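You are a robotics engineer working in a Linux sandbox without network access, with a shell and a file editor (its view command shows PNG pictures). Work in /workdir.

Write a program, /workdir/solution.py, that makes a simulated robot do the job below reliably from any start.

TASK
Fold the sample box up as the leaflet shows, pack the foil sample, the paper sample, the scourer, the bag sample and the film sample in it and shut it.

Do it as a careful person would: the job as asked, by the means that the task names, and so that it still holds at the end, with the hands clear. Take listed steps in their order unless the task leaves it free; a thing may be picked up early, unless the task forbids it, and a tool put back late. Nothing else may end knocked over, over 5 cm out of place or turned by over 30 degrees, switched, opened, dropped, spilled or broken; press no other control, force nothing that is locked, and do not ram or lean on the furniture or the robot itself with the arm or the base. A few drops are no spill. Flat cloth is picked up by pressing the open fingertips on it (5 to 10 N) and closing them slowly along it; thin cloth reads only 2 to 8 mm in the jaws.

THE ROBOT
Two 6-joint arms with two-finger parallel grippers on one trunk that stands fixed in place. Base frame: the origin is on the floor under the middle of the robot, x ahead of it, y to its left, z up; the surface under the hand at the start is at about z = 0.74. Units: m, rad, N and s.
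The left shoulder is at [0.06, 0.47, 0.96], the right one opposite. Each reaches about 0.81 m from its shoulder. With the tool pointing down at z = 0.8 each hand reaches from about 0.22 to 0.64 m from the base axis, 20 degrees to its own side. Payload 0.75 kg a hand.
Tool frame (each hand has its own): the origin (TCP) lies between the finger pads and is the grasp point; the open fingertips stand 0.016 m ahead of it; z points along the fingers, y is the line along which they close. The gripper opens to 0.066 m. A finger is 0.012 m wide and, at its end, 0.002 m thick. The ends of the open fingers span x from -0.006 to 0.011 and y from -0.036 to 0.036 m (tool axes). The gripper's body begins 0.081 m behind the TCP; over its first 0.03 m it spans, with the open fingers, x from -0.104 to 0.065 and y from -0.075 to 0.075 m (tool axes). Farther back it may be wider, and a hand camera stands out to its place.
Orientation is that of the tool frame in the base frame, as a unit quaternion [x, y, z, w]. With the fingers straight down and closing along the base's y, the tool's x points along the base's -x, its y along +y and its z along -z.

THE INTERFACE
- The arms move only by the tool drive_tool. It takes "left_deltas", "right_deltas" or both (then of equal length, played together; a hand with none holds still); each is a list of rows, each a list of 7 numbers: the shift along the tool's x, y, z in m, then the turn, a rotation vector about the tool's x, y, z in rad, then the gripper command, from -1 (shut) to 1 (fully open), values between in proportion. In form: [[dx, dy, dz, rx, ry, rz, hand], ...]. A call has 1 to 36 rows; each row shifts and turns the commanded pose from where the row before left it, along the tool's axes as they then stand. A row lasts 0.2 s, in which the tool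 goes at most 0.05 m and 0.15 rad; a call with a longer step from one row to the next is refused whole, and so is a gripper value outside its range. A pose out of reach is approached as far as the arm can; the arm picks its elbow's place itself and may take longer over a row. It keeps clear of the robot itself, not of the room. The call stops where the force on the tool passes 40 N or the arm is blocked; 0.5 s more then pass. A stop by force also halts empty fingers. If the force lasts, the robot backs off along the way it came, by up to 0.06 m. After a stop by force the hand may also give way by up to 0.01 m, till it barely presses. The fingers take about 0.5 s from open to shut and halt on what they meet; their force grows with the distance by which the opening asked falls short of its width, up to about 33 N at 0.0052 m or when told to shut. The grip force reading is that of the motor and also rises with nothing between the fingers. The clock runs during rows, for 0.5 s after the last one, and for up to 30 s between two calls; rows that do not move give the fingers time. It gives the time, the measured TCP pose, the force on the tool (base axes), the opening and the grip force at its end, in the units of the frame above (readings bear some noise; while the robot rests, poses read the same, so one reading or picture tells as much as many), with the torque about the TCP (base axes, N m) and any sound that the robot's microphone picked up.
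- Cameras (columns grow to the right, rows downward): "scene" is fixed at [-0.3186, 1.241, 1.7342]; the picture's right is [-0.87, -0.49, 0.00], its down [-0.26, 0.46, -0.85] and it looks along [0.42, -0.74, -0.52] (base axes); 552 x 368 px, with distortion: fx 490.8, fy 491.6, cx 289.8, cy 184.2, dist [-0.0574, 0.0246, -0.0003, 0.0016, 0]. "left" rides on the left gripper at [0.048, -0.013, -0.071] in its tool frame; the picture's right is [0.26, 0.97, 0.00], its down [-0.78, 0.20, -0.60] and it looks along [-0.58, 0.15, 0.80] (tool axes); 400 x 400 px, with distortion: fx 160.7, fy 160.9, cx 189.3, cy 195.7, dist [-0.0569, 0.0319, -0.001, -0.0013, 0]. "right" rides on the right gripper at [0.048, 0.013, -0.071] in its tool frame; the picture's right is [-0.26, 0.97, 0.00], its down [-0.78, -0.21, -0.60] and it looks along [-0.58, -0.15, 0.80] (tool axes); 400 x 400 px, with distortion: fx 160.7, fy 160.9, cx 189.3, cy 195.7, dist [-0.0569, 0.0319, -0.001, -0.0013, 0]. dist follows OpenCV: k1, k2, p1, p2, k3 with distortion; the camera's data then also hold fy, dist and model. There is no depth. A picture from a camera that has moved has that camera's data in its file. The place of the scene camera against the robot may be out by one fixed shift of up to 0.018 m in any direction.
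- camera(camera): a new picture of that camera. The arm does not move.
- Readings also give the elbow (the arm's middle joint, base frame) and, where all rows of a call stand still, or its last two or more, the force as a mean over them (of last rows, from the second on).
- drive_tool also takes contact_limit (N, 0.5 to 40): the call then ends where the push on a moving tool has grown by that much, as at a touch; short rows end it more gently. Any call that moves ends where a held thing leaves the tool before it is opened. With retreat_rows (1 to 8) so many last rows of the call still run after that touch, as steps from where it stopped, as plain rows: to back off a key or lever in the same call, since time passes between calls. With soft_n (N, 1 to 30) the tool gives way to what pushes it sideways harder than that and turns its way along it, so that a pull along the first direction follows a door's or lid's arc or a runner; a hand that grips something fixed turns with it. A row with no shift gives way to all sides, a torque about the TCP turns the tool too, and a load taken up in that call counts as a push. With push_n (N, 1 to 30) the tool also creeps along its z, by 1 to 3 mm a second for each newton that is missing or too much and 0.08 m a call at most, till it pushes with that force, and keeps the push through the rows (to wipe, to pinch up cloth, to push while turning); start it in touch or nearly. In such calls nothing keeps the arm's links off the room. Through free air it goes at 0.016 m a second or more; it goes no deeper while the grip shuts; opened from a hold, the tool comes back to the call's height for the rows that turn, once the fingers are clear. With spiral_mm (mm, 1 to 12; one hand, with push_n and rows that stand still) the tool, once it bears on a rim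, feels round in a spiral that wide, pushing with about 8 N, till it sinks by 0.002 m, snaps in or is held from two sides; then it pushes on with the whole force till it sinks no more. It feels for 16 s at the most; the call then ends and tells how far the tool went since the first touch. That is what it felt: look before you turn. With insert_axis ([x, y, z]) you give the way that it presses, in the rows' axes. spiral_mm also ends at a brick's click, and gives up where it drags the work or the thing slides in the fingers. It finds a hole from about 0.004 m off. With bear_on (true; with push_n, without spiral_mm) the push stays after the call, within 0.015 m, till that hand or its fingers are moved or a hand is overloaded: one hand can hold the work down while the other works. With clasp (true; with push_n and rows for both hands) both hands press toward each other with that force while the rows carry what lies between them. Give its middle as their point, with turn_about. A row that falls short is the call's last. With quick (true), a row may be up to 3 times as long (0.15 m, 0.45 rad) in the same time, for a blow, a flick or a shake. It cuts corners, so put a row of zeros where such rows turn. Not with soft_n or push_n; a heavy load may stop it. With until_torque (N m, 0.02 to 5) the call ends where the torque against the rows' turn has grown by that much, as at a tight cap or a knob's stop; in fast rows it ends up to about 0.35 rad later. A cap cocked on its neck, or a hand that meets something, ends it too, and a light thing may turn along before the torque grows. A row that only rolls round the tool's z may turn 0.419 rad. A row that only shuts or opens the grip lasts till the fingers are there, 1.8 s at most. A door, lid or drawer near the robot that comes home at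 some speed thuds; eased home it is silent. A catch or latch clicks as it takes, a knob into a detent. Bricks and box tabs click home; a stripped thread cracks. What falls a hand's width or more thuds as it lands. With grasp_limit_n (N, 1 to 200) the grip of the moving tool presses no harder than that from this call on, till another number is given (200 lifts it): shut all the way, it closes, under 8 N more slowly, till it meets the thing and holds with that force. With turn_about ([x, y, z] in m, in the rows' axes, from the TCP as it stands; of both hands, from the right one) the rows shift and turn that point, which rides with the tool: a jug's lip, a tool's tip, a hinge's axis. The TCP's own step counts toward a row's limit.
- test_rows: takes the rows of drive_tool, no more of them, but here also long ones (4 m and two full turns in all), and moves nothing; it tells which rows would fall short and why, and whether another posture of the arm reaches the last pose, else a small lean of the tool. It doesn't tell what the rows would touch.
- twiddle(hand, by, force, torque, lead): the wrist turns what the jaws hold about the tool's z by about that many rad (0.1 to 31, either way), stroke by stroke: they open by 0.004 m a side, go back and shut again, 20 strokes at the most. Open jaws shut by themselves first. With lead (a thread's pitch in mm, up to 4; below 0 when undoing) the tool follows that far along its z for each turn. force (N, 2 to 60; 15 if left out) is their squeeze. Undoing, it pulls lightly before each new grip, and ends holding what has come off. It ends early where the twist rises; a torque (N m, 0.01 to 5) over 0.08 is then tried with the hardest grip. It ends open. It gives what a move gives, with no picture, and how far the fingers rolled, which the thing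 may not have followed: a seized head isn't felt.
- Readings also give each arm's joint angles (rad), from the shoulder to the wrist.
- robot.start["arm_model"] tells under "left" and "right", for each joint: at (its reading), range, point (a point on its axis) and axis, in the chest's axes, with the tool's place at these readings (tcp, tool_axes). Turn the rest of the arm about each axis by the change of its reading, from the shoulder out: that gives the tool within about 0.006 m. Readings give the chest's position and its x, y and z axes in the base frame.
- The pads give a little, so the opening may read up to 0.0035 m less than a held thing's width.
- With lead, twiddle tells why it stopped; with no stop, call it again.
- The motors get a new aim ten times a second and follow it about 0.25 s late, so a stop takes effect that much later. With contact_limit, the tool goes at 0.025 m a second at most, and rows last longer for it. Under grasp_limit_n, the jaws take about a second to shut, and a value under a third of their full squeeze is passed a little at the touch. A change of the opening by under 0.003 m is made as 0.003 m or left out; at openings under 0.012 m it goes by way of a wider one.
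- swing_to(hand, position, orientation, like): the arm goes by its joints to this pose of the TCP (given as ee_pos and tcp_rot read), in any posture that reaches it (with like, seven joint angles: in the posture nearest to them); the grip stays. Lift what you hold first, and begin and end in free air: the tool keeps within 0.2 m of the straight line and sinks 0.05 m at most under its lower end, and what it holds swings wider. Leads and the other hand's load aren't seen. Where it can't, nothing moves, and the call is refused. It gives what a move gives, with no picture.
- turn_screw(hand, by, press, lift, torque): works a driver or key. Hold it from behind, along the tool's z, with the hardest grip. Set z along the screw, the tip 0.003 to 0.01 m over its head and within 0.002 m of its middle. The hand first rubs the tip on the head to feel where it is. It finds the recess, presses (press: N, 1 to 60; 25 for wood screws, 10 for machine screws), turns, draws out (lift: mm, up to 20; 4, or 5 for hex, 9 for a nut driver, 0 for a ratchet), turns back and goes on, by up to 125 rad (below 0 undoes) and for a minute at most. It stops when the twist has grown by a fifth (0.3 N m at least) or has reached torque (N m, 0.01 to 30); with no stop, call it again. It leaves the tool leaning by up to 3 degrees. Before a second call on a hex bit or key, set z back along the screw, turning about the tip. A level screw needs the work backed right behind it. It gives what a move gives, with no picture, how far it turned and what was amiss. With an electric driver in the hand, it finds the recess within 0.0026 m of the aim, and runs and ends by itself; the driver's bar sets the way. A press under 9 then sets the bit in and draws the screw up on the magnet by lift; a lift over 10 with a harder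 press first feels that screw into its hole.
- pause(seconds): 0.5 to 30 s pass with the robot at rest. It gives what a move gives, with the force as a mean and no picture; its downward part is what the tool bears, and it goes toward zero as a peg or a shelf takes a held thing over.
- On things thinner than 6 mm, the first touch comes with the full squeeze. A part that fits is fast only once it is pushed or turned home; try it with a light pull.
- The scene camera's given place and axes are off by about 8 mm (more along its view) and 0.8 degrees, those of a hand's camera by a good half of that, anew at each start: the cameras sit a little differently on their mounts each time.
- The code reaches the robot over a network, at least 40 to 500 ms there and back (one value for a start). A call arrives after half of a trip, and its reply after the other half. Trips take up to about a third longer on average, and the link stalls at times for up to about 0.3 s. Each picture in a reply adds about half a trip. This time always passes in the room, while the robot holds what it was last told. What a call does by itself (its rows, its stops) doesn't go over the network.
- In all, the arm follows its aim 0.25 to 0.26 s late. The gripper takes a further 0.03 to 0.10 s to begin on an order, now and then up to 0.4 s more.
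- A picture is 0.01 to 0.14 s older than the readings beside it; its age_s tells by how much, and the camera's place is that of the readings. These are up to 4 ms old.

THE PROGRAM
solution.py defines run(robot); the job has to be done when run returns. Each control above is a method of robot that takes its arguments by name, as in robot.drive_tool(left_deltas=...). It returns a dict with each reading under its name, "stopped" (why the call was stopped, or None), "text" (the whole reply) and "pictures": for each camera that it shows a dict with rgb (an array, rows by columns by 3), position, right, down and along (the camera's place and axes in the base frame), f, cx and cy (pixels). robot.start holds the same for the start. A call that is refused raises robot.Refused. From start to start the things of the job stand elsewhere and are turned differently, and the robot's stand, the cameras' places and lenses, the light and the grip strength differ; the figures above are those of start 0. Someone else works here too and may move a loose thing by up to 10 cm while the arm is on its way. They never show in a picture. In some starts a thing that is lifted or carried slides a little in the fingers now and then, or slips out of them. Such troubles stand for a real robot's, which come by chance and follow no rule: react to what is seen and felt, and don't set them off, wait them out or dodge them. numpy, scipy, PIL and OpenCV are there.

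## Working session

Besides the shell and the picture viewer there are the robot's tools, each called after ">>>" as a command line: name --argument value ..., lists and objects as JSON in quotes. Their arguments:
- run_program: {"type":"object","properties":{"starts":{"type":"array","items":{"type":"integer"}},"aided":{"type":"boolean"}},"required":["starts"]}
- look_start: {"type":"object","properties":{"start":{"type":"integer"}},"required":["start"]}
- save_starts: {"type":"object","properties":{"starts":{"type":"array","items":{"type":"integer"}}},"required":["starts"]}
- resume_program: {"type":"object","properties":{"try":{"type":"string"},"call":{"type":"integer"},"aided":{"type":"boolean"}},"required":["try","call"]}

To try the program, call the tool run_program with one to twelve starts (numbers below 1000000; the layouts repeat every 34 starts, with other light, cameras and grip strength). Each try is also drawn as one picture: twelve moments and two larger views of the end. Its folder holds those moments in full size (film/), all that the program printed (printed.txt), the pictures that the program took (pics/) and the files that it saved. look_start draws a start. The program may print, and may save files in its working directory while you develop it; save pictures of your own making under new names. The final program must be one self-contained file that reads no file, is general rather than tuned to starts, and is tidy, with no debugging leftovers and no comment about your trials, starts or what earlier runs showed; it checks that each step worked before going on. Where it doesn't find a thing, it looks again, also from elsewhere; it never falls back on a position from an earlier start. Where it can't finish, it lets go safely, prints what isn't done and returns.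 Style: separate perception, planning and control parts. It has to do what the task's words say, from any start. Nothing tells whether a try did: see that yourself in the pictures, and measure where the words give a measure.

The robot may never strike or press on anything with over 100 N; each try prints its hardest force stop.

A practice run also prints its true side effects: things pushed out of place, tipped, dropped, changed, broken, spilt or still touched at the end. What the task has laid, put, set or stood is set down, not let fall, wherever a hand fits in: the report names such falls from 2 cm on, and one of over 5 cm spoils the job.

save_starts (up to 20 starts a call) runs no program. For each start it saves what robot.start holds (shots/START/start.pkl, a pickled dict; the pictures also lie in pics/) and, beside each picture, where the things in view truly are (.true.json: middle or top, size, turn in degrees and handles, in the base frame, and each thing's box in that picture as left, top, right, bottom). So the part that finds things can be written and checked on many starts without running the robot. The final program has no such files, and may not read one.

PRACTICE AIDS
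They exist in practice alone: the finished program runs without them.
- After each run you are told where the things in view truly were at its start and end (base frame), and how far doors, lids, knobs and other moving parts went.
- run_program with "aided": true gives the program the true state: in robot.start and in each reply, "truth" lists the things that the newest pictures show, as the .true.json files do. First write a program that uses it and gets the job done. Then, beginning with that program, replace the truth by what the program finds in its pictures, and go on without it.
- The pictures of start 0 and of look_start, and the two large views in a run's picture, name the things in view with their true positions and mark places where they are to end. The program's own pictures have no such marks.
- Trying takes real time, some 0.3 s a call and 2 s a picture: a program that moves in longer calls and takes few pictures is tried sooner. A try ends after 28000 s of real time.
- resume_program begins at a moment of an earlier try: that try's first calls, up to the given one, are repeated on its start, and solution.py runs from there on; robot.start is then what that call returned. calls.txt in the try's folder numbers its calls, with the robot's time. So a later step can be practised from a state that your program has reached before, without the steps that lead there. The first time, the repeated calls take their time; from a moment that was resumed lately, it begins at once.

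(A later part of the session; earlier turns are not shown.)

```bash
cd /workdir && cat src/c_perception.py
```

```text
# ======================================================================================================
# Perception
# ======================================================================================================

CARD_HUE = np.array([0.27, -0.095])     # log(R/G) and log(B/G) of the card, less those of the table
FINE = 3                                # silhouettes are drawn this much finer than the picture

Edges = namedtuple("Edges", "chosen pixels normals")


def camera_of(picture):
    """Pose of a picture's camera as the robot gives it."""
    left, _, right = np.linalg.svd(np.array([picture["right"], picture["down"], picture["along"]], float).T)
    return frame(left @ right, np.array(picture["position"]) * 1000)


def sample_at(image, pixels):
    """The image's values at these pixels; nan outside it."""
    return map_coordinates(image, [pixels[..., 1], pixels[..., 0]], order=1, cval=np.nan)


class View:
    """A picture, with its colours taken relative to the table's and the pose of its camera."""

    def __init__(self, picture, camera, table_hue=None):
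        self.lens = {key: picture[key] for key in ("f", "fy", "cx", "cy", "dist")}
        self.camera = camera
        logs = np.log(cv2.GaussianBlur(picture["rgb"].astype(np.float32), (0, 0), 0.7) + 6)
        self.light, hue = logs.max(2), logs[..., ::2] - logs[..., 1:2]
        self.table_hue = self.find_table_hue(hue) if table_hue is None else table_hue
        self.hue = hue - self.table_hue.astype(np.float32)
        red, blue = self.hue[..., 0], self.hue[..., 1]
        along, across = np.moveaxis(self.hue @ np.array([CARD_HUE, CARD_HUE[::-1] * [-1, 1]]).T, -1, 0) / (CARD_HUE @ CARD_HUE)
        lit = self.light > 3.9
        # Card in the shade is a deeper brown than card in the light, whereas the robot's dark parts are grey.
        known = (lit & (blue < np.maximum(0.12 - 0.7 * red, -0.02)) & (blue > np.minimum(-0.13 - 1.2 * red, -0.18))
                 & (red > -0.1) & (red < 0.38 - 0.3 * blue) & ((red < 0.12) | (self.light - 2 * blue > 4.55)))
        self.card = np.where(known, np.clip(red / 0.26, 0, 1), np.nan).astype(np.float32)
        self.shade = np.where(known, self.light, np.nan).astype(np.float32)
        strangeness = np.hypot(across, along - np.clip(along, 0, 1.2))
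        self.other = np.where(lit, np.clip((strangeness - 0.15) / 0.3, 0, 1), np.nan).astype(np.float32)
        self.bare = np.where(lit, known & (red < 0.07), np.nan).astype(np.float32)

    def coloured(self, kind):
        """Where the picture has the colour that tells this kind of sample."""
        within = [((self.hue > bounds[::2]) & (self.hue < bounds[1::2])).all(2) for bounds in kind.hues]
        return (np.any(within, 0) & (self.light > 3.9)).astype(np.float32)

    def find_table_hue(self, hue):
        """The hue that is common on the work area together with the card's."""
        grid = np.mgrid[220:600:5, -500:450:5].reshape(2, -1).T
        pixels = self.project(np.c_[grid, np.full(len(grid), TABLE)])
        hues = np.stack([sample_at(hue[..., k], pixels) for k in (0, 1)], 1)[sample_at(self.light, pixels) > 4.1]
        counts = cv2.GaussianBlur(np.histogram2d(*hues.T, 200, [[-1, 1]] * 2)[0], (0, 0), 2)
        pairs = counts * np.roll(counts, -np.round(CARD_HUE * 100).astype(int), (0, 1))
        table = (np.array(np.unravel_index(pairs.argmax(), pairs.shape)) + 0.5) / 100 - 1
        near = hues[np.linalg.norm(hues - table, axis=1) < 0.07]
        return np.median(near, 0) if len(near) else table

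    def project(self, points, camera=None):
        """Pixels of base-frame points; points behind the camera fall far outside the picture."""
        local = apply(inverse(self.camera if camera is None else camera), points)
        flat = local[..., :2] / np.maximum(local[..., 2:], 1.0)
        flat *= 2.5 / np.maximum(np.linalg.norm(flat, axis=-1, keepdims=True), 2.5)
        x, y = flat[..., 0], flat[..., 1]
        k1, k2, p1, p2, k3 = self.lens["dist"]
        r2 = x * x + y * y
        radial = 1 + r2 * (k1 + r2 * (k2 + r2 * k3))
        return np.stack([self.lens["f"] * (x * radial + 2 * p1 * x * y + p2 * (r2 + 2 * x * x)) + self.lens["cx"],
                         self.lens["fy"] * (y * radial + p1 * (r2 + 2 * y * y) + 2 * p2 * x * y) + self.lens["cy"]], -1)

    def draw(self, shape, pixels, fine=1):
        """The silhouette of a shape whose edge points lie at these pixels."""
        mask = np.zeros(np.array(self.light.shape) * fine, np.uint8)
        corners = np.round(((pixels + 0.5) * fine - 0.5) * 16).astype(np.int32)
        for piece in shape.pieces:
            cv2.fillConvexPoly(mask, cv2.convexHull(corners[piece]), 1, shift=4)
        return mask

    def covers(self, shape, frames):
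        """Where the picture would show a shape with its parts in these frames."""
        return self.draw(shape, self.project(shape.placed(frames))) > 0

    def outline(self, shape, frames, camera=None):
        """The shape's edge points that lie on its silhouette, with the outward normals there."""
        pixels = self.project(shape.placed(frames), camera)
        along = self.project(shape.placed(frames, along=1.0), camera) - pixels
        normals = along[:, ::-1] * [1, -1] / (np.linalg.norm(along, axis=1, keepdims=True) + 1e-9)
        mask = self.draw(shape, pixels, FINE)

        def covered(offset):
            spots = (pixels + offset * normals + 0.5) * FINE - 0.5
            return map_coordinates(mask, spots.T[::-1], order=0, cval=1).astype(int)

        sense = covered(-3) - covered(3)
        normals *= sense[:, None]
        chosen = np.flatnonzero(shape.plain & (sense != 0) & (covered(0.7) == 0))
        return Edges(chosen, pixels[chosen], normals[chosen])

    def misfit(self, shape, frames, edges, camera=None):
        """By how many pixels the shape's edge points miss the edges found for them."""
        pixels = self.project(shape.placed(frames, edges.chosen), camera)
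        return ((pixels - edges.pixels) * edges.normals).sum(1)


def find_edges(member, outline, reach):
    """Moves an outline's points along their normals to where `member` falls from 1 to 0."""
    offsets = np.arange(-reach - 3.5, reach + 3.6, 0.5)
    profile = sample_at(member, outline.pixels[:, None] + offsets[:, None] * outline.normals[:, None])
    windows = np.lib.stride_tricks.sliding_window_view(profile, 13, axis=1)
    fall = np.nan_to_num(windows @ np.array([1, 1, 1, 1, 1, 1, 0, -1, -1, -1, -1, -1, -1]) / 6)
    offsets = offsets[6:-6]
    best = 1 + (fall * np.exp(-(offsets / reach) ** 2 / 5))[:, 1:-1].argmax(1)
    before, peak, after = (fall[np.arange(len(best)), best + k] for k in (-1, 0, 1))
    good = (peak > 0.4) & (np.minimum(before, after) > 0.3) & (np.maximum(before, after) < peak + 0.03)
    offset = offsets[best] + np.clip((after - before) / np.maximum(2 * peak - before - after, 1e-3) / 4, -0.5, 0.5)
    return Edges(outline.chosen[good], (outline.pixels + offset[:, None] * outline.normals)[good], outline.normals[good])


def agreement(member, outline):
    """Counts the outline's points that the picture bears out and those that it contradicts."""
    inner, outer = (sample_at(member, outline.pixels + k * outline.normals) for k in (-3, 3))
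    return np.array([((inner > 0.5) & (outer < 0.5)).sum(), ((inner < 0.4) | (outer > 0.8)).sum()])


def box_agreement(views, box):
    """The share of the box's visible outline that these views bear out."""
    agreed, contradicted = sum(agreement(view.card, view.outline(box.shape, box.frames())) for view in views)
    return agreed / (agreed + contradicted + 3)


def search_box(views, box, span, turn):
    """The place, within `span` and `turn` of the box's, at which its silhouette covers the card best."""
    step = span / 12
    moves = np.mgrid[-span:span + 1:step, -span:span + 1:step, 0:1].reshape(3, -1).T
    yaws = box.place[2] + np.linspace(-turn, turn, 2 * int(turn / step * 3) + 1)
    scores = np.zeros((len(yaws), len(moves)))
    for view in views:
        votes = np.nan_to_num(2 * view.card - 1)
        for k, yaw in enumerate(yaws):
            frames = box.changed(np.r_[box.place[:2], yaw]).frames()
            outline = view.outline(box.shape, frames)
            points = box.shape.placed(frames, outline.chosen[::2])
            outward = 1.2 * step * outline.normals[::2] @ view.camera[:3, :2].T
            for side in (-1, 1):
                pixels = view.project(points + side * outward + moves[:, None])
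                scores[k] -= side * np.nansum(sample_at(votes, pixels), 1)
    k, best = np.unravel_index((scores - np.linalg.norm(moves, axis=1) / 50).argmax(), scores.shape)
    return box.changed(np.r_[box.place[:2] + moves[best, :2], yaws[k]])


def match_blank(view, box):
    """Finds the flat blank's edges in a view whose camera pose is only roughly known; None if it isn't there."""
    frames, values = box.frames(), np.zeros(6)

    def camera(values):
        return view.camera @ frame(turned(values[:3]), values[3:])

    for reach in (30, 20, 14, 9, 6, 4, 3, 3):
        edges = find_edges(view.card, view.outline(box.shape, frames, camera(values)), reach)
        if len(edges.chosen) < 25:
            return None
        values = robust_fit(lambda v: view.misfit(box.shape, frames, edges, camera(v)), values, 0,
                            [0.1] * 3 + [15] * 3, max(0.5, reach / 4), 3)
    agreed, contradicted = agreement(view.card, view.outline(box.shape, frames, camera(values)))
    return edges if contradicted < 0.1 * agreed else None


def calibrate(shots, box):
    """Fits the arms' errors and the blank's place to shots of (linkage, joint readings, view, edges).

    Sets the errors, and returns the box and each shot's typical misfit in pixels.
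    """
    arms = list(dict.fromkeys(shot[0] for shot in shots))

    def misfits(values):
        frames, errors = box.changed(values[:3]).frames(), dict(zip(arms, values[3:].reshape(-1, 18)))
        return [view.misfit(box.shape, frames, edges, arm.camera_pose(q, errors[arm])) for arm, q, view, edges in shots]

    values = np.concatenate([box.place] + [arm.errors for arm in arms])
    prior, spread = np.r_[box.place, np.zeros(18 * len(arms))], np.r_[200, 200, 50, np.tile(Linkage.ERROR_SPREAD, len(arms))]
    for scale in (8, 2, 0.7):
        values = robust_fit(lambda v: np.concatenate(misfits(v)), values, prior, spread, scale)
    for arm, errors in zip(arms, values[3:].reshape(-1, 18)):
        arm.errors = errors
    return box.changed(values[:3]), [np.percentile(np.abs(misfit), 75) for misfit in misfits(values)]


def track_box(views, box, loose):
    """Refits the box's place and the creases in `loose`, each of which is sought within its range of angles."""
    votes = [np.nan_to_num(2 * view.card - 1) for view in views]

    def cover(box):
        return sum(vote[view.covers(box.shape, box.frames())].sum() for view, vote in zip(views, votes))

    def varied(values):
        return box.changed(values[:3], dict(zip(loose, values[3:])))

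    for name, (low, high) in loose.items():
        expected = box.angles[name]
        box = max((box.changed(angles={name: angle}) for angle in np.arange(low, high + 1, 4)),
                  key=lambda trial: cover(trial) - abs(trial.angles[name] - expected))
    values = prior = np.r_[box.place, [box.angles[name] for name in loose]]
    for reach in (10, 7, 5, 3, 3):
        found = [find_edges(view.card, view.outline(box.shape, varied(values).frames()), reach) for view in views]

        def misfits(values):
            frames = varied(values).frames()
            return np.concatenate([view.misfit(box.shape, frames, edges) for view, edges in zip(views, found)])

        values = robust_fit(misfits, values, prior, [8, 8, 3] + [8] * len(loose), max(0.6, reach / 4))
    return varied(values)


def angle_by_contrast(views, box, name, low, high):
    """The angle of a panel that stands in front of other card, where its edges show as changes of brightness."""
    chosen = box.shape.pieces[list(PANELS).index(name)]

    def contrast(view, frames):
        pixels, ahead = (view.project(box.shape.placed(frames, chosen, along)) for along in (0.0, 1.0))
        lengths = np.linalg.norm(ahead - pixels, axis=1)
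        normals = (ahead - pixels)[:, ::-1] * [1, -1] / (lengths[:, None] + 1e-9)
        change = sample_at(view.shade, pixels + 1.5 * normals) - sample_at(view.shade, pixels - 1.5 * normals)
        return np.nansum(np.sqrt(lengths) * np.minimum(np.abs(change), 0.3))

    return max(range(low, high + 1), key=lambda angle: sum(contrast(view, box.changed(angles={name: angle}).frames()) for view in views))


class Clues:
    """Where a view shows something foreign, and where one kind's colour, apart from the box and what it holds."""

    def __init__(self, view, kind, box, packed):
        self.view, self.kind = view, kind
        known = view.covers(box.shape, box.frames()) & (view.card > 0.5)
        self.colour = view.coloured(kind) * ~known
        for other, pose in packed.items():
            known |= view.covers(other.shape, (box.pose @ pose)[None]) & (self.colour == 0)
        self.foreign = np.where(known, 0, view.other)

    def show(self, pose):
        """Whether the sample is seen at this pose."""
        seen = self.view.covers(self.kind.shape, pose[None]) & np.isfinite(self.foreign)
        return self.colour[seen].sum() > 0.4 * self.kind.share * seen.sum()

    def search(self, area, base):
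        """The best place for the sample within an area (x0, x1, y0, y1), and its score from 0 to 2."""
        kind, cell, rim = self.kind, 4, 100
        xs, ys = np.arange(area[0] - rim, area[1] + rim, cell), np.arange(area[2] - rim, area[3] + rim, cell)
        pixels = self.view.project(np.stack(np.meshgrid(xs, ys, TABLE + base + 0.6 * kind.height, indexing="ij"), -1)[:, :, 0])
        foreign, colour = (np.nan_to_num(sample_at(image, pixels)) for image in (self.foreign, self.colour))
        offsets, inside = np.moveaxis(np.mgrid[-96:97:cell, -96:97:cell], 0, -1), np.s_[rim // cell:-rim // cell]
        best = (-1.0, None)
        for yaw in range(0, 180, 6):
            beyond = (np.abs(offsets @ rot("z", yaw)[:2, :2]) - kind.size[:2] / 2).max(2)
            body, ring = (mask / mask.sum() for mask in (beyond < 0, (beyond > 6) & (beyond < 20)))
            score = cv2.filter2D(foreign, -1, body - ring) + np.minimum(cv2.filter2D(colour, -1, body) / kind.share, 1)
            i, j = np.unravel_index(score[inside, inside].argmax(), score[inside, inside].shape)
            if score[inside, inside][i, j] > best[0]:
                best = (float(score[inside, inside][i, j]), np.array([xs[inside][i], ys[inside][j], yaw], float))
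        return best

    def refine(self, place, base):
        """Fits the sample's place to its outline."""
        def frames(place):
            return self.kind.pose(place, base)[None]

        shape, prior = self.kind.shape, place
        for reach in (12, 8, 5, 4):
            edges = find_edges(self.foreign, self.view.outline(shape, frames(place)), reach)
            if len(edges.chosen) >= 8:
                place = robust_fit(lambda v: self.view.misfit(shape, frames(v), edges), place, prior, [8, 8, 6], reach / 4)
        return place


def around(place, span):
    return place[[0, 0, 1, 1]] + [-span, span, -span, span]


def find_sample(clues, area, base=0.0):
    """The place (x, y, yaw) of a sample within an area, from the view that shows it best; None if none does."""
    (score, place), best = max(((one.search(area, base), one) for one in clues), key=lambda hit: hit[0][0])
    return best.refine(place, base) if score > 1.3 else None


def shows_bare_table(views, points):
    """Whether each of these points is seen as bare table in one of the views."""
    return np.any([sample_at(view.bare, view.project(points)) > 0.5 for view in views], 0).all()


def find_wall(views):
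    """The line (x, y, yaw) along which the bare table ends at the wall on the robot's right."""
    def score(place):
        strips = [apply(on_table(*place), [(x, y, 0) for x in range(-200, 301, 10)]) for y in (6, 18, -6, -18)]
        return sum(np.nansum([1, 1, -1, -1] @ sample_at(view.bare, view.project(np.array(strips)))) for view in views)

    return max(((450, y, yaw) for y in range(-540, -840, -6) for yaw in range(-12, 13, 2)), key=score)
```

```bash
cd /workdir && cat src/d_planning.py src/e_control.py
```

```text
# ======================================================================================================
# Planning
# ======================================================================================================

OPEN = 66.0                 # widest opening of the jaws
TIP = 16.0                  # the fingertips stand this far ahead of the tool's origin
TIP_EDGES = (-0.5, 8.5)     # their extent along the tool's x
TIP_MIDDLE = 4.0


def aim(azimuth, lean, spin=0):
    """Tool orientation with the fingers leaning from straight down toward an azimuth, spun about themselves."""
    return rot("z", azimuth) @ rot("y", -lean) @ DOWN @ rot("z", spin)


def fingertip_at(base, point, rotation, x=TIP_MIDDLE, y=0.0):
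    """Tool pose that puts the spot (x, y) of the fingertips' plane on a point; both given in the frame `base`."""
    return base @ frame(rotation, point) @ shift(-x, -y, -TIP)


def lowest_edge(rotation):
    """Where along the tool's x the fingertip comes lowest."""
    slope = rotation[2, 0]
    return TIP_MIDDLE if abs(slope) < 0.02 else TIP_EDGES[int(slope < 0)]


def straddle(base, outward, point, tilt, gap, flip, finger, lean=0):
    """Tool pose with the jaws open along the direction `outward` of the frame `base`.

    The tip of the inner (-1) or outer (1) finger lies at `point` = (outward, sideways, up). `tilt` raises
    the outer finger, `lean` turns the tool about the jaws' line, and `flip` picks one of the two spins.
    """
    rotation = rot("y", -tilt) @ rot("x", lean) @ np.array([[0, flip, 0], [flip, 0, 0], [0, 0, -1.0]])
    return fingertip_at(base @ frame(rot("z", outward)), point, rotation, lowest_edge(rotation), finger * flip * (gap + 1) / 2)


@lru_cache(maxsize=None)
def gripper_points(gap):
    """Points on the gripper's surface, in the tool frame."""
    points = []
    for back in (0, 6, 13, 22, 33, 47, 63, 85):
        spread = min(back, 63) / 63
        for x in np.linspace(-0.5 - 26 * spread, 8.5 + 22 * spread, 3):
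            points += [(x, side * (gap / 2 + depth), TIP - back) for side in (1, -1) for depth in (0, 2 + 29 * spread)]
    points += itertools.product((-22, 22), np.linspace(-75, 75, 7), (-77, -100))
    points += itertools.product((45, 65), (-22, 0, 22), (-66, -100))
    points += itertools.product((-60, -88, -115), (-28, 0, 28), (-95, -138))
    points += [(*(38 * polar(angle)), z) for angle in range(0, 360, 45) for z in (-130, -165, -200, -230)]
    return np.array(points, float)


def view_pose(target, rotation, height):
    """Tool pose whose camera, free of the fingers, looks along them at a target `height` ahead of the tool."""
    return frame(rotation, np.array(target) - rotation @ [40, 0, height])


Obstacle = namedtuple("Obstacle", "pose low high")
Grip = namedtuple("Grip", "cost take held")
Carry = namedtuple("Carry", "cost grip target")

FURNITURE = [Obstacle(np.eye(4), (-500, -1000, 0), (1500, 1000, TABLE)),          # the table
             Obstacle(np.eye(4), (-500, -1000, 0), (175, 1000, 865)),             # the robot's platform
             Obstacle(np.eye(4), (0, 380, 0), (150, 560, 1020)),                  # its shoulders
             Obstacle(np.eye(4), (0, -560, 0), (150, -380, 1020))]
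LEAFLET = Obstacle(np.eye(4), (610, -170, 0), (900, 110, TABLE + 200))            # the zone behind the work area
REACH = 582.0               # farthest that a wrist goes from its shoulder
GRIP_DEPTH = 17.0           # how far the fingertips reach down a sample's sides


def box_obstacles(box):
    """The box's panels; the outer walls are thickened outward so that no point slips through them."""
    thin = ("floor", "wall top", "inner wall")
    return [Obstacle(pose, (*panel.outline.min(0), 0 if name in thin or "ear" in name else -20), (*panel.outline.max(0), CARD))
            for pose, (name, panel) in zip(box.frames(), PANELS.items())]


def wall_obstacle(line):
    return Obstacle(on_table(*line), (-1000, -500, 0), (1000, 5, 2000))


def sample_obstacle(kind, pose):
    """A lying sample, less the little by which a finger's sloping back may nudge it aside."""
    return Obstacle(pose, (0, 3, 0) - kind.size / 2, kind.size / 2 - (0, 3, 0))


def clearances(points, obstacles):
    """Each point's distance from the nearest obstacle; below zero inside one."""
    least = np.full(len(points), np.inf)
    for pose, low, high in obstacles:
        local = apply(inverse(pose), points)
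        beyond = np.maximum(low - local, local - high)
        least = np.minimum(least, np.linalg.norm(np.maximum(beyond, 0), axis=1) + np.minimum(beyond.max(1), 0))
    return least


def gripper_fits(pose, gap, obstacles):
    points = gripper_points(gap)
    return (clearances(apply(pose, points), obstacles) > np.where(points[:, 2] > -50, 0.5, 10)).all()


def kept_clear(arm, pose):
    """The pose, drawn toward the middle of the arm's work area as far as it takes to pass its barriers."""
    points, inward = gripper_points(OPEN), np.array([380, 0.6 * arm.shoulder[1], pose[2, 3]]) - pose[:3, 3]
    for part in np.linspace(0, 1, 25):
        drawn = shift(*part * inward) @ pose
        if clearances(apply(drawn, points), arm.barriers).min() > 12:
            break
    return drawn


def drawn_in(arm, pose, reach):
    """The pose, drawn toward the shoulder until the wrist is within this reach."""
    inward = (arm.shoulder - pose[:3, 3]) * [1, 1, 0]
    return shift(*inward / np.linalg.norm(inward) * 1.1 * max(0.0, arm.stretch(pose) - reach)) @ pose


def above(arm, pose, height):
    """The pose raised, and drawn toward the shoulder as far as the arm's reach asks."""
    return drawn_in(arm, shift(z=height) @ pose, max(arm.stretch(pose), 560))


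def lookout(arm, pose):
    """A pose over a grip from which the hand's camera has the sample in view."""
    return kept_clear(arm, drawn_in(arm, shift(z=70) @ pose @ shift(z=-85), max(arm.stretch(pose), 560)))


def strain(arm, pose):
    """How awkward a pose is for an arm: 0 where it is easy, infinite where it is out of reach."""
    stretch = arm.stretch(pose)
    if stretch > REACH:
        return np.inf
    postures = [arm.joints_for(pose), arm.joints_for(above(arm, pose, 140))]
    if any(q is None or q[4] < 0.3 or arm.room(q) < 0.12 for q in postures):
        return np.inf
    return max(0.0, stretch - 535) / 12 + 8 * max(0.0, 0.55 - min(q[4] for q in postures))


def grips(kind, rough):
    """Ways to take a sample across its width, as tool poses in its frame: when taking and once it is held.

    Rough grips come askew or off the middle, so that the sample turns into line as the jaws shut.
    """
    slants = itertools.product((0, -10, 10, -18, 18), (0, -15, 15, -28, 28), (0, -25, 25)) if rough else [(0, 0, 0)]
    for (tilt, skew, offset), spin, lean in itertools.product(slants, (0, 180), range(-48, 49, 6 + 6 * rough)):
        if abs(offset) < kind.length / 4:
            square = aim(0, lean, spin)
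            point = (offset + 5 * sin(lean), 0, kind.height / 2 - GRIP_DEPTH - (kind.height - 22))
            held = fingertip_at(np.eye(4), point, square, lowest_edge(square))
            take = shift(z=25 * abs(sin(tilt)) - bool(tilt)) @ frame(rot("z", skew) @ rot("x", tilt)) @ held
            yield Grip(abs(lean) / 15 + abs(tilt) / 4 + abs(skew) / 8 + abs(offset) / 12, take, held)


def opening_for(kind):
    """The jaws' opening for coming down over a sample."""
    return min(OPEN, kind.width + 30)


def plan_carry(arm, kind, source, targets, obstacles, rough=False):
    """The easiest way to take a sample at one pose and set it down at one of several; None if there is none."""
    takes = sorted(((grip.cost + strain(arm, source @ grip.take), grip) for grip in grips(kind, rough)), key=lambda t: t[0])
    best = Carry(np.inf, None, None)
    for cost, grip in takes:
        if cost >= best.cost:
            break
        take = source @ grip.take
        if not gripper_fits(take, opening_for(kind), obstacles) or arm.joints_for(lookout(arm, take)) is None:
            continue
        for target in targets:
            put = target @ grip.held
            total = cost + strain(arm, put)
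            if total < best.cost and gripper_fits(put, kind.width + 3, obstacles):
                best = Carry(total, grip, target)
    return best if best.grip else None


def footprint(kind, place, margin=0):
    """Points on the table under a lying sample, and as far around it as `margin`."""
    grid = np.mgrid[-0.5:0.51:0.125, -0.5:0.51:0.25, 0:1].reshape(3, -1).T
    return apply(on_table(*place), grid * (kind.size + 2 * margin))


def resting_pose(kind, place, obstacles):
    """A sample's pose when it lies at a place, on the table or on the more or less level ones among the obstacles."""
    level, heights = [obstacle for obstacle in obstacles if obstacle.pose[2, 2] > 0.9], np.arange(70) + 0.9
    tops = [max(heights[clearances(point + heights[:, None] * UP, level) <= 0], default=0) for point in footprint(kind, place)]
    return kind.pose(place, np.percentile(tops, 70))


def lies_inside(kind, pose, box):
    """Whether a sample at this pose is within the walls and under the lid's level."""
    return (np.abs(apply(inverse(box.pose) @ pose, kind.shape.points)) < (112, 90, 54)).all()


def keep_out(route):
    """Where no sample may lie while the flat blank goes along a route of places and is worked on at its stops."""
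    passes = [(first + (last - first) * part, 12) for first, last in zip(route, route[1:]) for part in np.linspace(0, 1, 6)]
    return [Obstacle(pose, np.array(low) - margin, np.array(high) + margin)
            for place, margin in passes + [(stop, 36) for stop in route[1:]] for pose, low, high in box_obstacles(Box(place))]


def parking_places(arm, kind, now, others, barred, is_bare, count=8):
    """Free places within easy reach where a sample may wait: the handiest first, and cramped ones last."""
    def cost(place):
        reach = np.linalg.norm(place[:2] - arm.shoulder[:2])
        return np.linalg.norm(place[:2] - now[:2]) + 3 * max(0, reach - 440) + abs(wrap(place[2] - now[2], 180))

    def suits(place, room):
        under, hands = footprint(kind, place), (kind.pose(place) @ grip.take for grip in grips(kind, False) if grip.cost < 1.3)
        return (under[:, 0].min() > 270 and is_bare(footprint(kind, place, 12)) and clearances(under, others).min() > room
                and clearances(under, barred).min() > 6
                and any(strain(arm, hand) < 3 and gripper_fits(hand, opening_for(kind), FURNITURE + arm.barriers) for hand in hands))

    grid = itertools.product(range(300, 581, 20), -arm.sign * np.arange(300, 621, 15), range(0, 180, 30))
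    places = sorted(np.array(list(grid), float), key=cost)
    free = (place for room in (40, 28, 16) for place in places if suits(place, room))
    return [place + [0, 0, turn] for place in itertools.islice(free, count) for turn in (0, 180)]


# ======================================================================================================
# Control
# ======================================================================================================

class Link:
    """The connection to the robot, with its newest readings."""

    def __init__(self, robot):
        self.robot, self.readings = robot, dict(robot.start)
        self.arms = {hand: Arm(hand, self) for hand in HANDS}
        self.clicked = False                # whether a click has been heard

    def call(self, control, **arguments):
        """Runs one of the robot's controls; gives its reply, and what cut it short, if anything."""
        try:
            reply = getattr(self.robot, control)(**arguments)
        except self.robot.Refused as refusal:
            raise Trouble(f"{control} was refused: {refusal}")
        self.readings.update(reply)
        lines = reply["text"].split("\n")
        self.clicked |= any(line.startswith("heard") and "click" in line for line in lines)
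        return reply, reply["stopped"] or next((line for line in lines if "out of reach" in line), None)

    def forget_commands(self):
        """After a stop, the robot takes the poses that it measures as the commanded ones."""
        for arm in self.arms.values():
            arm.command = arm.reported


class Arm(Linkage):
    """Moves one arm to true poses, making up for its errors, its softness and its friction."""

    def __init__(self, hand, link):
        super().__init__(hand)
        self.hand, self.link = hand, link
        self.mount = inverse(self.reported) @ camera_of(link.readings["pictures"][hand])
        self.command = self.reported        # the pose that the robot has been told
        self.opening = OPEN                 # the gap that it has been told
        self.sense = np.zeros(6)            # which way each joint last went
        self.carrying = None                # the kind of sample that it holds
        self.barriers = [LEAFLET]           # what it has to keep off on its way
        self.restart()

    def restart(self):
        """Takes the arm's present pose as its goal, with no push."""
        self.goal, self.aimed = self.pose, self.joints
        self.push, self.trim = np.zeros(3), np.zeros(6)

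    def reading(self, name):
        return np.array(self.link.readings[f"{self.hand}_{name}"], float)

    @property
    def joints(self):
        return np.delete(self.reading("joint angles"), 2)

    @property
    def reported(self):
        return frame(Rotation.from_quat(self.reading("tcp_rot")).as_matrix(), self.reading("ee_pos") * 1000)

    @property
    def pose(self):
        return self.true_pose(self.joints)

    @property
    def gap(self):
        return float(self.reading("finger_gap")) * 1000

    def fingertip(self, base, side=0):
        """Where the tip of one finger (side 1 or -1 of the tool's y) is, in the frame `base`."""
        return apply(inverse(base) @ self.pose, [TIP_MIDDLE, side * (self.gap + 1) / 2, TIP])

    def check_grip(self):
        if self.carrying and self.gap < self.carrying.height - 5:
            lost, self.carrying = self.carrying, None
            raise Trouble(f"the {lost.name} has slipped out")

    def photograph(self, table_hue=None):
        """A view from the hand's camera, and the joint readings at which it was taken."""
        reply, _ = self.link.call("camera", camera=self.hand)
        picture = reply["pictures"][self.hand]
        q = Linkage(self.hand).joints_for(camera_of(picture) @ inverse(self.mount), self.joints)
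        q = self.joints if q is None else q
        return View(picture, self.camera_pose(q), table_hue), q

    def solve(self, pose, near):
        q = self.joints_for(pose, near)
        if q is None:
            raise Trouble(f"the {self.hand} hand cannot reach {np.round(pose[:3, 3])}")
        return q

    def way_to(self, pose):
        """The poses that the tool passes when the joints go evenly to a pose."""
        first, last = self.aimed, self.solve(pose, None)
        count = int(np.ceil(np.abs(last - first).max() / 0.12)) + 1
        return [self.true_pose(first + (last - first) * part) for part in np.linspace(0, 1, count + 1)[1:-1]]

    def swing(self, pose):
        """Goes through free air to a pose by the joints."""
        if any(distance(stop, kept_clear(self, stop)) > 0 for stop in self.way_to(pose)):
            self.glide(pose)
            return
        q = self.solve(pose, None)
        command, sense = self.read_pose(q), np.sign(q - self.joints)
        _, problem = self.link.call("swing_to", hand=self.hand, position=(command[:3, 3] / 1000).tolist(),
                                    orientation=Rotation.from_matrix(command[:3, :3]).as_quat().tolist(),
                                    like=np.insert(q, 2, 0).tolist())
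        if problem:
            self.link.forget_commands()
            raise Trouble(problem)
        self.restart()
        self.command, self.goal, self.aimed, self.sense = command, pose, q, sense

    def commands_for(self, poses, anew=False):
        """The poses to tell the robot for these true ones; with `anew`, first the one for the present goal."""
        commands = []
        for pose in poses:
            q = self.solve(pose, self.aimed)
            self.sense = np.clip(self.sense + (q - self.aimed) / 0.0015, -1, 1)
            for joints in [self.aimed, q] if anew and not commands else [q]:
                commands.append(self.read_pose(joints + self.lead(joints, self.sense, self.push) + self.trim))
            self.goal, self.aimed = pose, q
        return commands

    def move(self, *poses, gap=None, **options):
        """Goes along straight lines through poses."""
        self.opening = self.opening if gap is None else gap
        move_together({self: poses}, **options)

    def follow(self, stations, press=None, wait=0, **options):
        """Goes through (pose, gap) stations, one row each; `press` sets the downward push from now on."""
        if press is not None:
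            self.push = -press * UP
        rows = list(zip(self.commands_for([pose for pose, _ in stations]), [gap for _, gap in stations]))
        drive({self: rows + rows[-1:] * wait}, **options)

    def stay(self, gap=None, **options):
        """Keeps the goal while the gap or the push changes."""
        self.follow([(self.goal, self.opening if gap is None else gap)], **options)

    def correct(self, gain=0.8):
        """Lets the next moves make up for how far the joints now lag their aim."""
        self.trim = self.trim + gain * (self.aimed - self.joints)
        self.aimed = self.joints

    def relax(self):
        self.trim = np.zeros(6)

    def descend(self, *poses):
        """Comes down through poses, correcting the lag at each but the last."""
        for k, pose in enumerate(poses):
            if k:
                self.correct()
            self.move(pose, step=6 if k else 25)

    def rise(self, height):
        """Stops pushing and lifts the hand."""
        if self.push.any():
            self.stay(press=0)
        self.move(above(self, self.goal, height))

    def glide(self, pose):
        """Goes by the joints to a pose without sinking on the way, slowly enough for a carried thing."""
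        floor = min(self.goal[2, 3], pose[2, 3])
        way = [kept_clear(self, above(self, stop, max(0.0, floor - stop[2, 3]))) for stop in self.way_to(pose)]
        self.move(*way, pose, step=40, turn=0.14)


def move_together(routes, step=28, turn=0.1, **options):
    """Takes one or both arms along straight lines through equally many poses."""
    paths = {arm: [arm.goal] for arm in routes}
    for poses in zip(*routes.values()):
        count = max(step_count(paths[arm][-1], pose, step, turn) for arm, pose in zip(routes, poses))
        for arm, pose in zip(routes, poses):
            paths[arm] += [between(paths[arm][-1], pose, (k + 1) / count) for k in range(count)]
    drive({arm: [(command, arm.opening) for command in arm.commands_for(path[1:], anew=True)]
           for arm, path in paths.items()}, **options)


def rows_between(first, last, count, gap):
    """Rows of drive_tool that lead from one commanded pose to another."""
    turn, move = turn_of(first[:3, :3].T @ last[:3, :3]) / count, (last - first)[:3, 3] / count / 1000
    grip = np.clip(2 * gap / OPEN - 1, -1, 1)
    return [np.r_[move @ first[:3, :3] @ turned(k * turn), turn, grip].tolist() for k in range(count)]


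def drive(plans, **options):
    """Sends each arm's (command, gap) stations to the robot, in as few calls as they fit."""
    arms, stations = list(plans), list(zip(*plans.values()))
    link = arms[0].link
    while stations:
        rows, ends, commands = {arm: [] for arm in arms}, [0], [arm.command for arm in arms]
        for station in stations:
            count = max(step_count(command, pose, 48, 0.145) for command, (pose, _) in zip(commands, station))
            if ends[-1] and ends[-1] + count > 36:
                break
            for arm, command, (pose, gap) in zip(arms, commands, station):
                rows[arm] += rows_between(command, pose, count, gap)
            commands, sent = [pose for pose, _ in station], station
            ends.append(ends[-1] + count)
        _, problem = link.call("drive_tool", **{f"{arm.hand}_deltas": rows[arm] for arm in arms}, **options)
        for arm, (command, gap) in zip(arms, sent):
            arm.command, arm.opening = command, gap
        stations = stations[stations_passed(link, arms, problem, ends) if problem else len(ends) - 1:]


def stations_passed(link, arms, problem, ends):
    """How far a call got that was cut short. The move goes on only if card left the jaws or a sample settled in them."""
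    link.forget_commands()
    if "held thing" not in problem:
        raise Trouble(problem)
    for arm in arms:
        arm.check_grip()
    for helper in link.arms.values():
        if helper not in arms and helper.push.any():
            helper.stay()
    row = re.search(r"row (\d+)", problem)
    return int(np.searchsorted(ends, int(row.group(1)))) - 1 if row else len(ends) - 1
```

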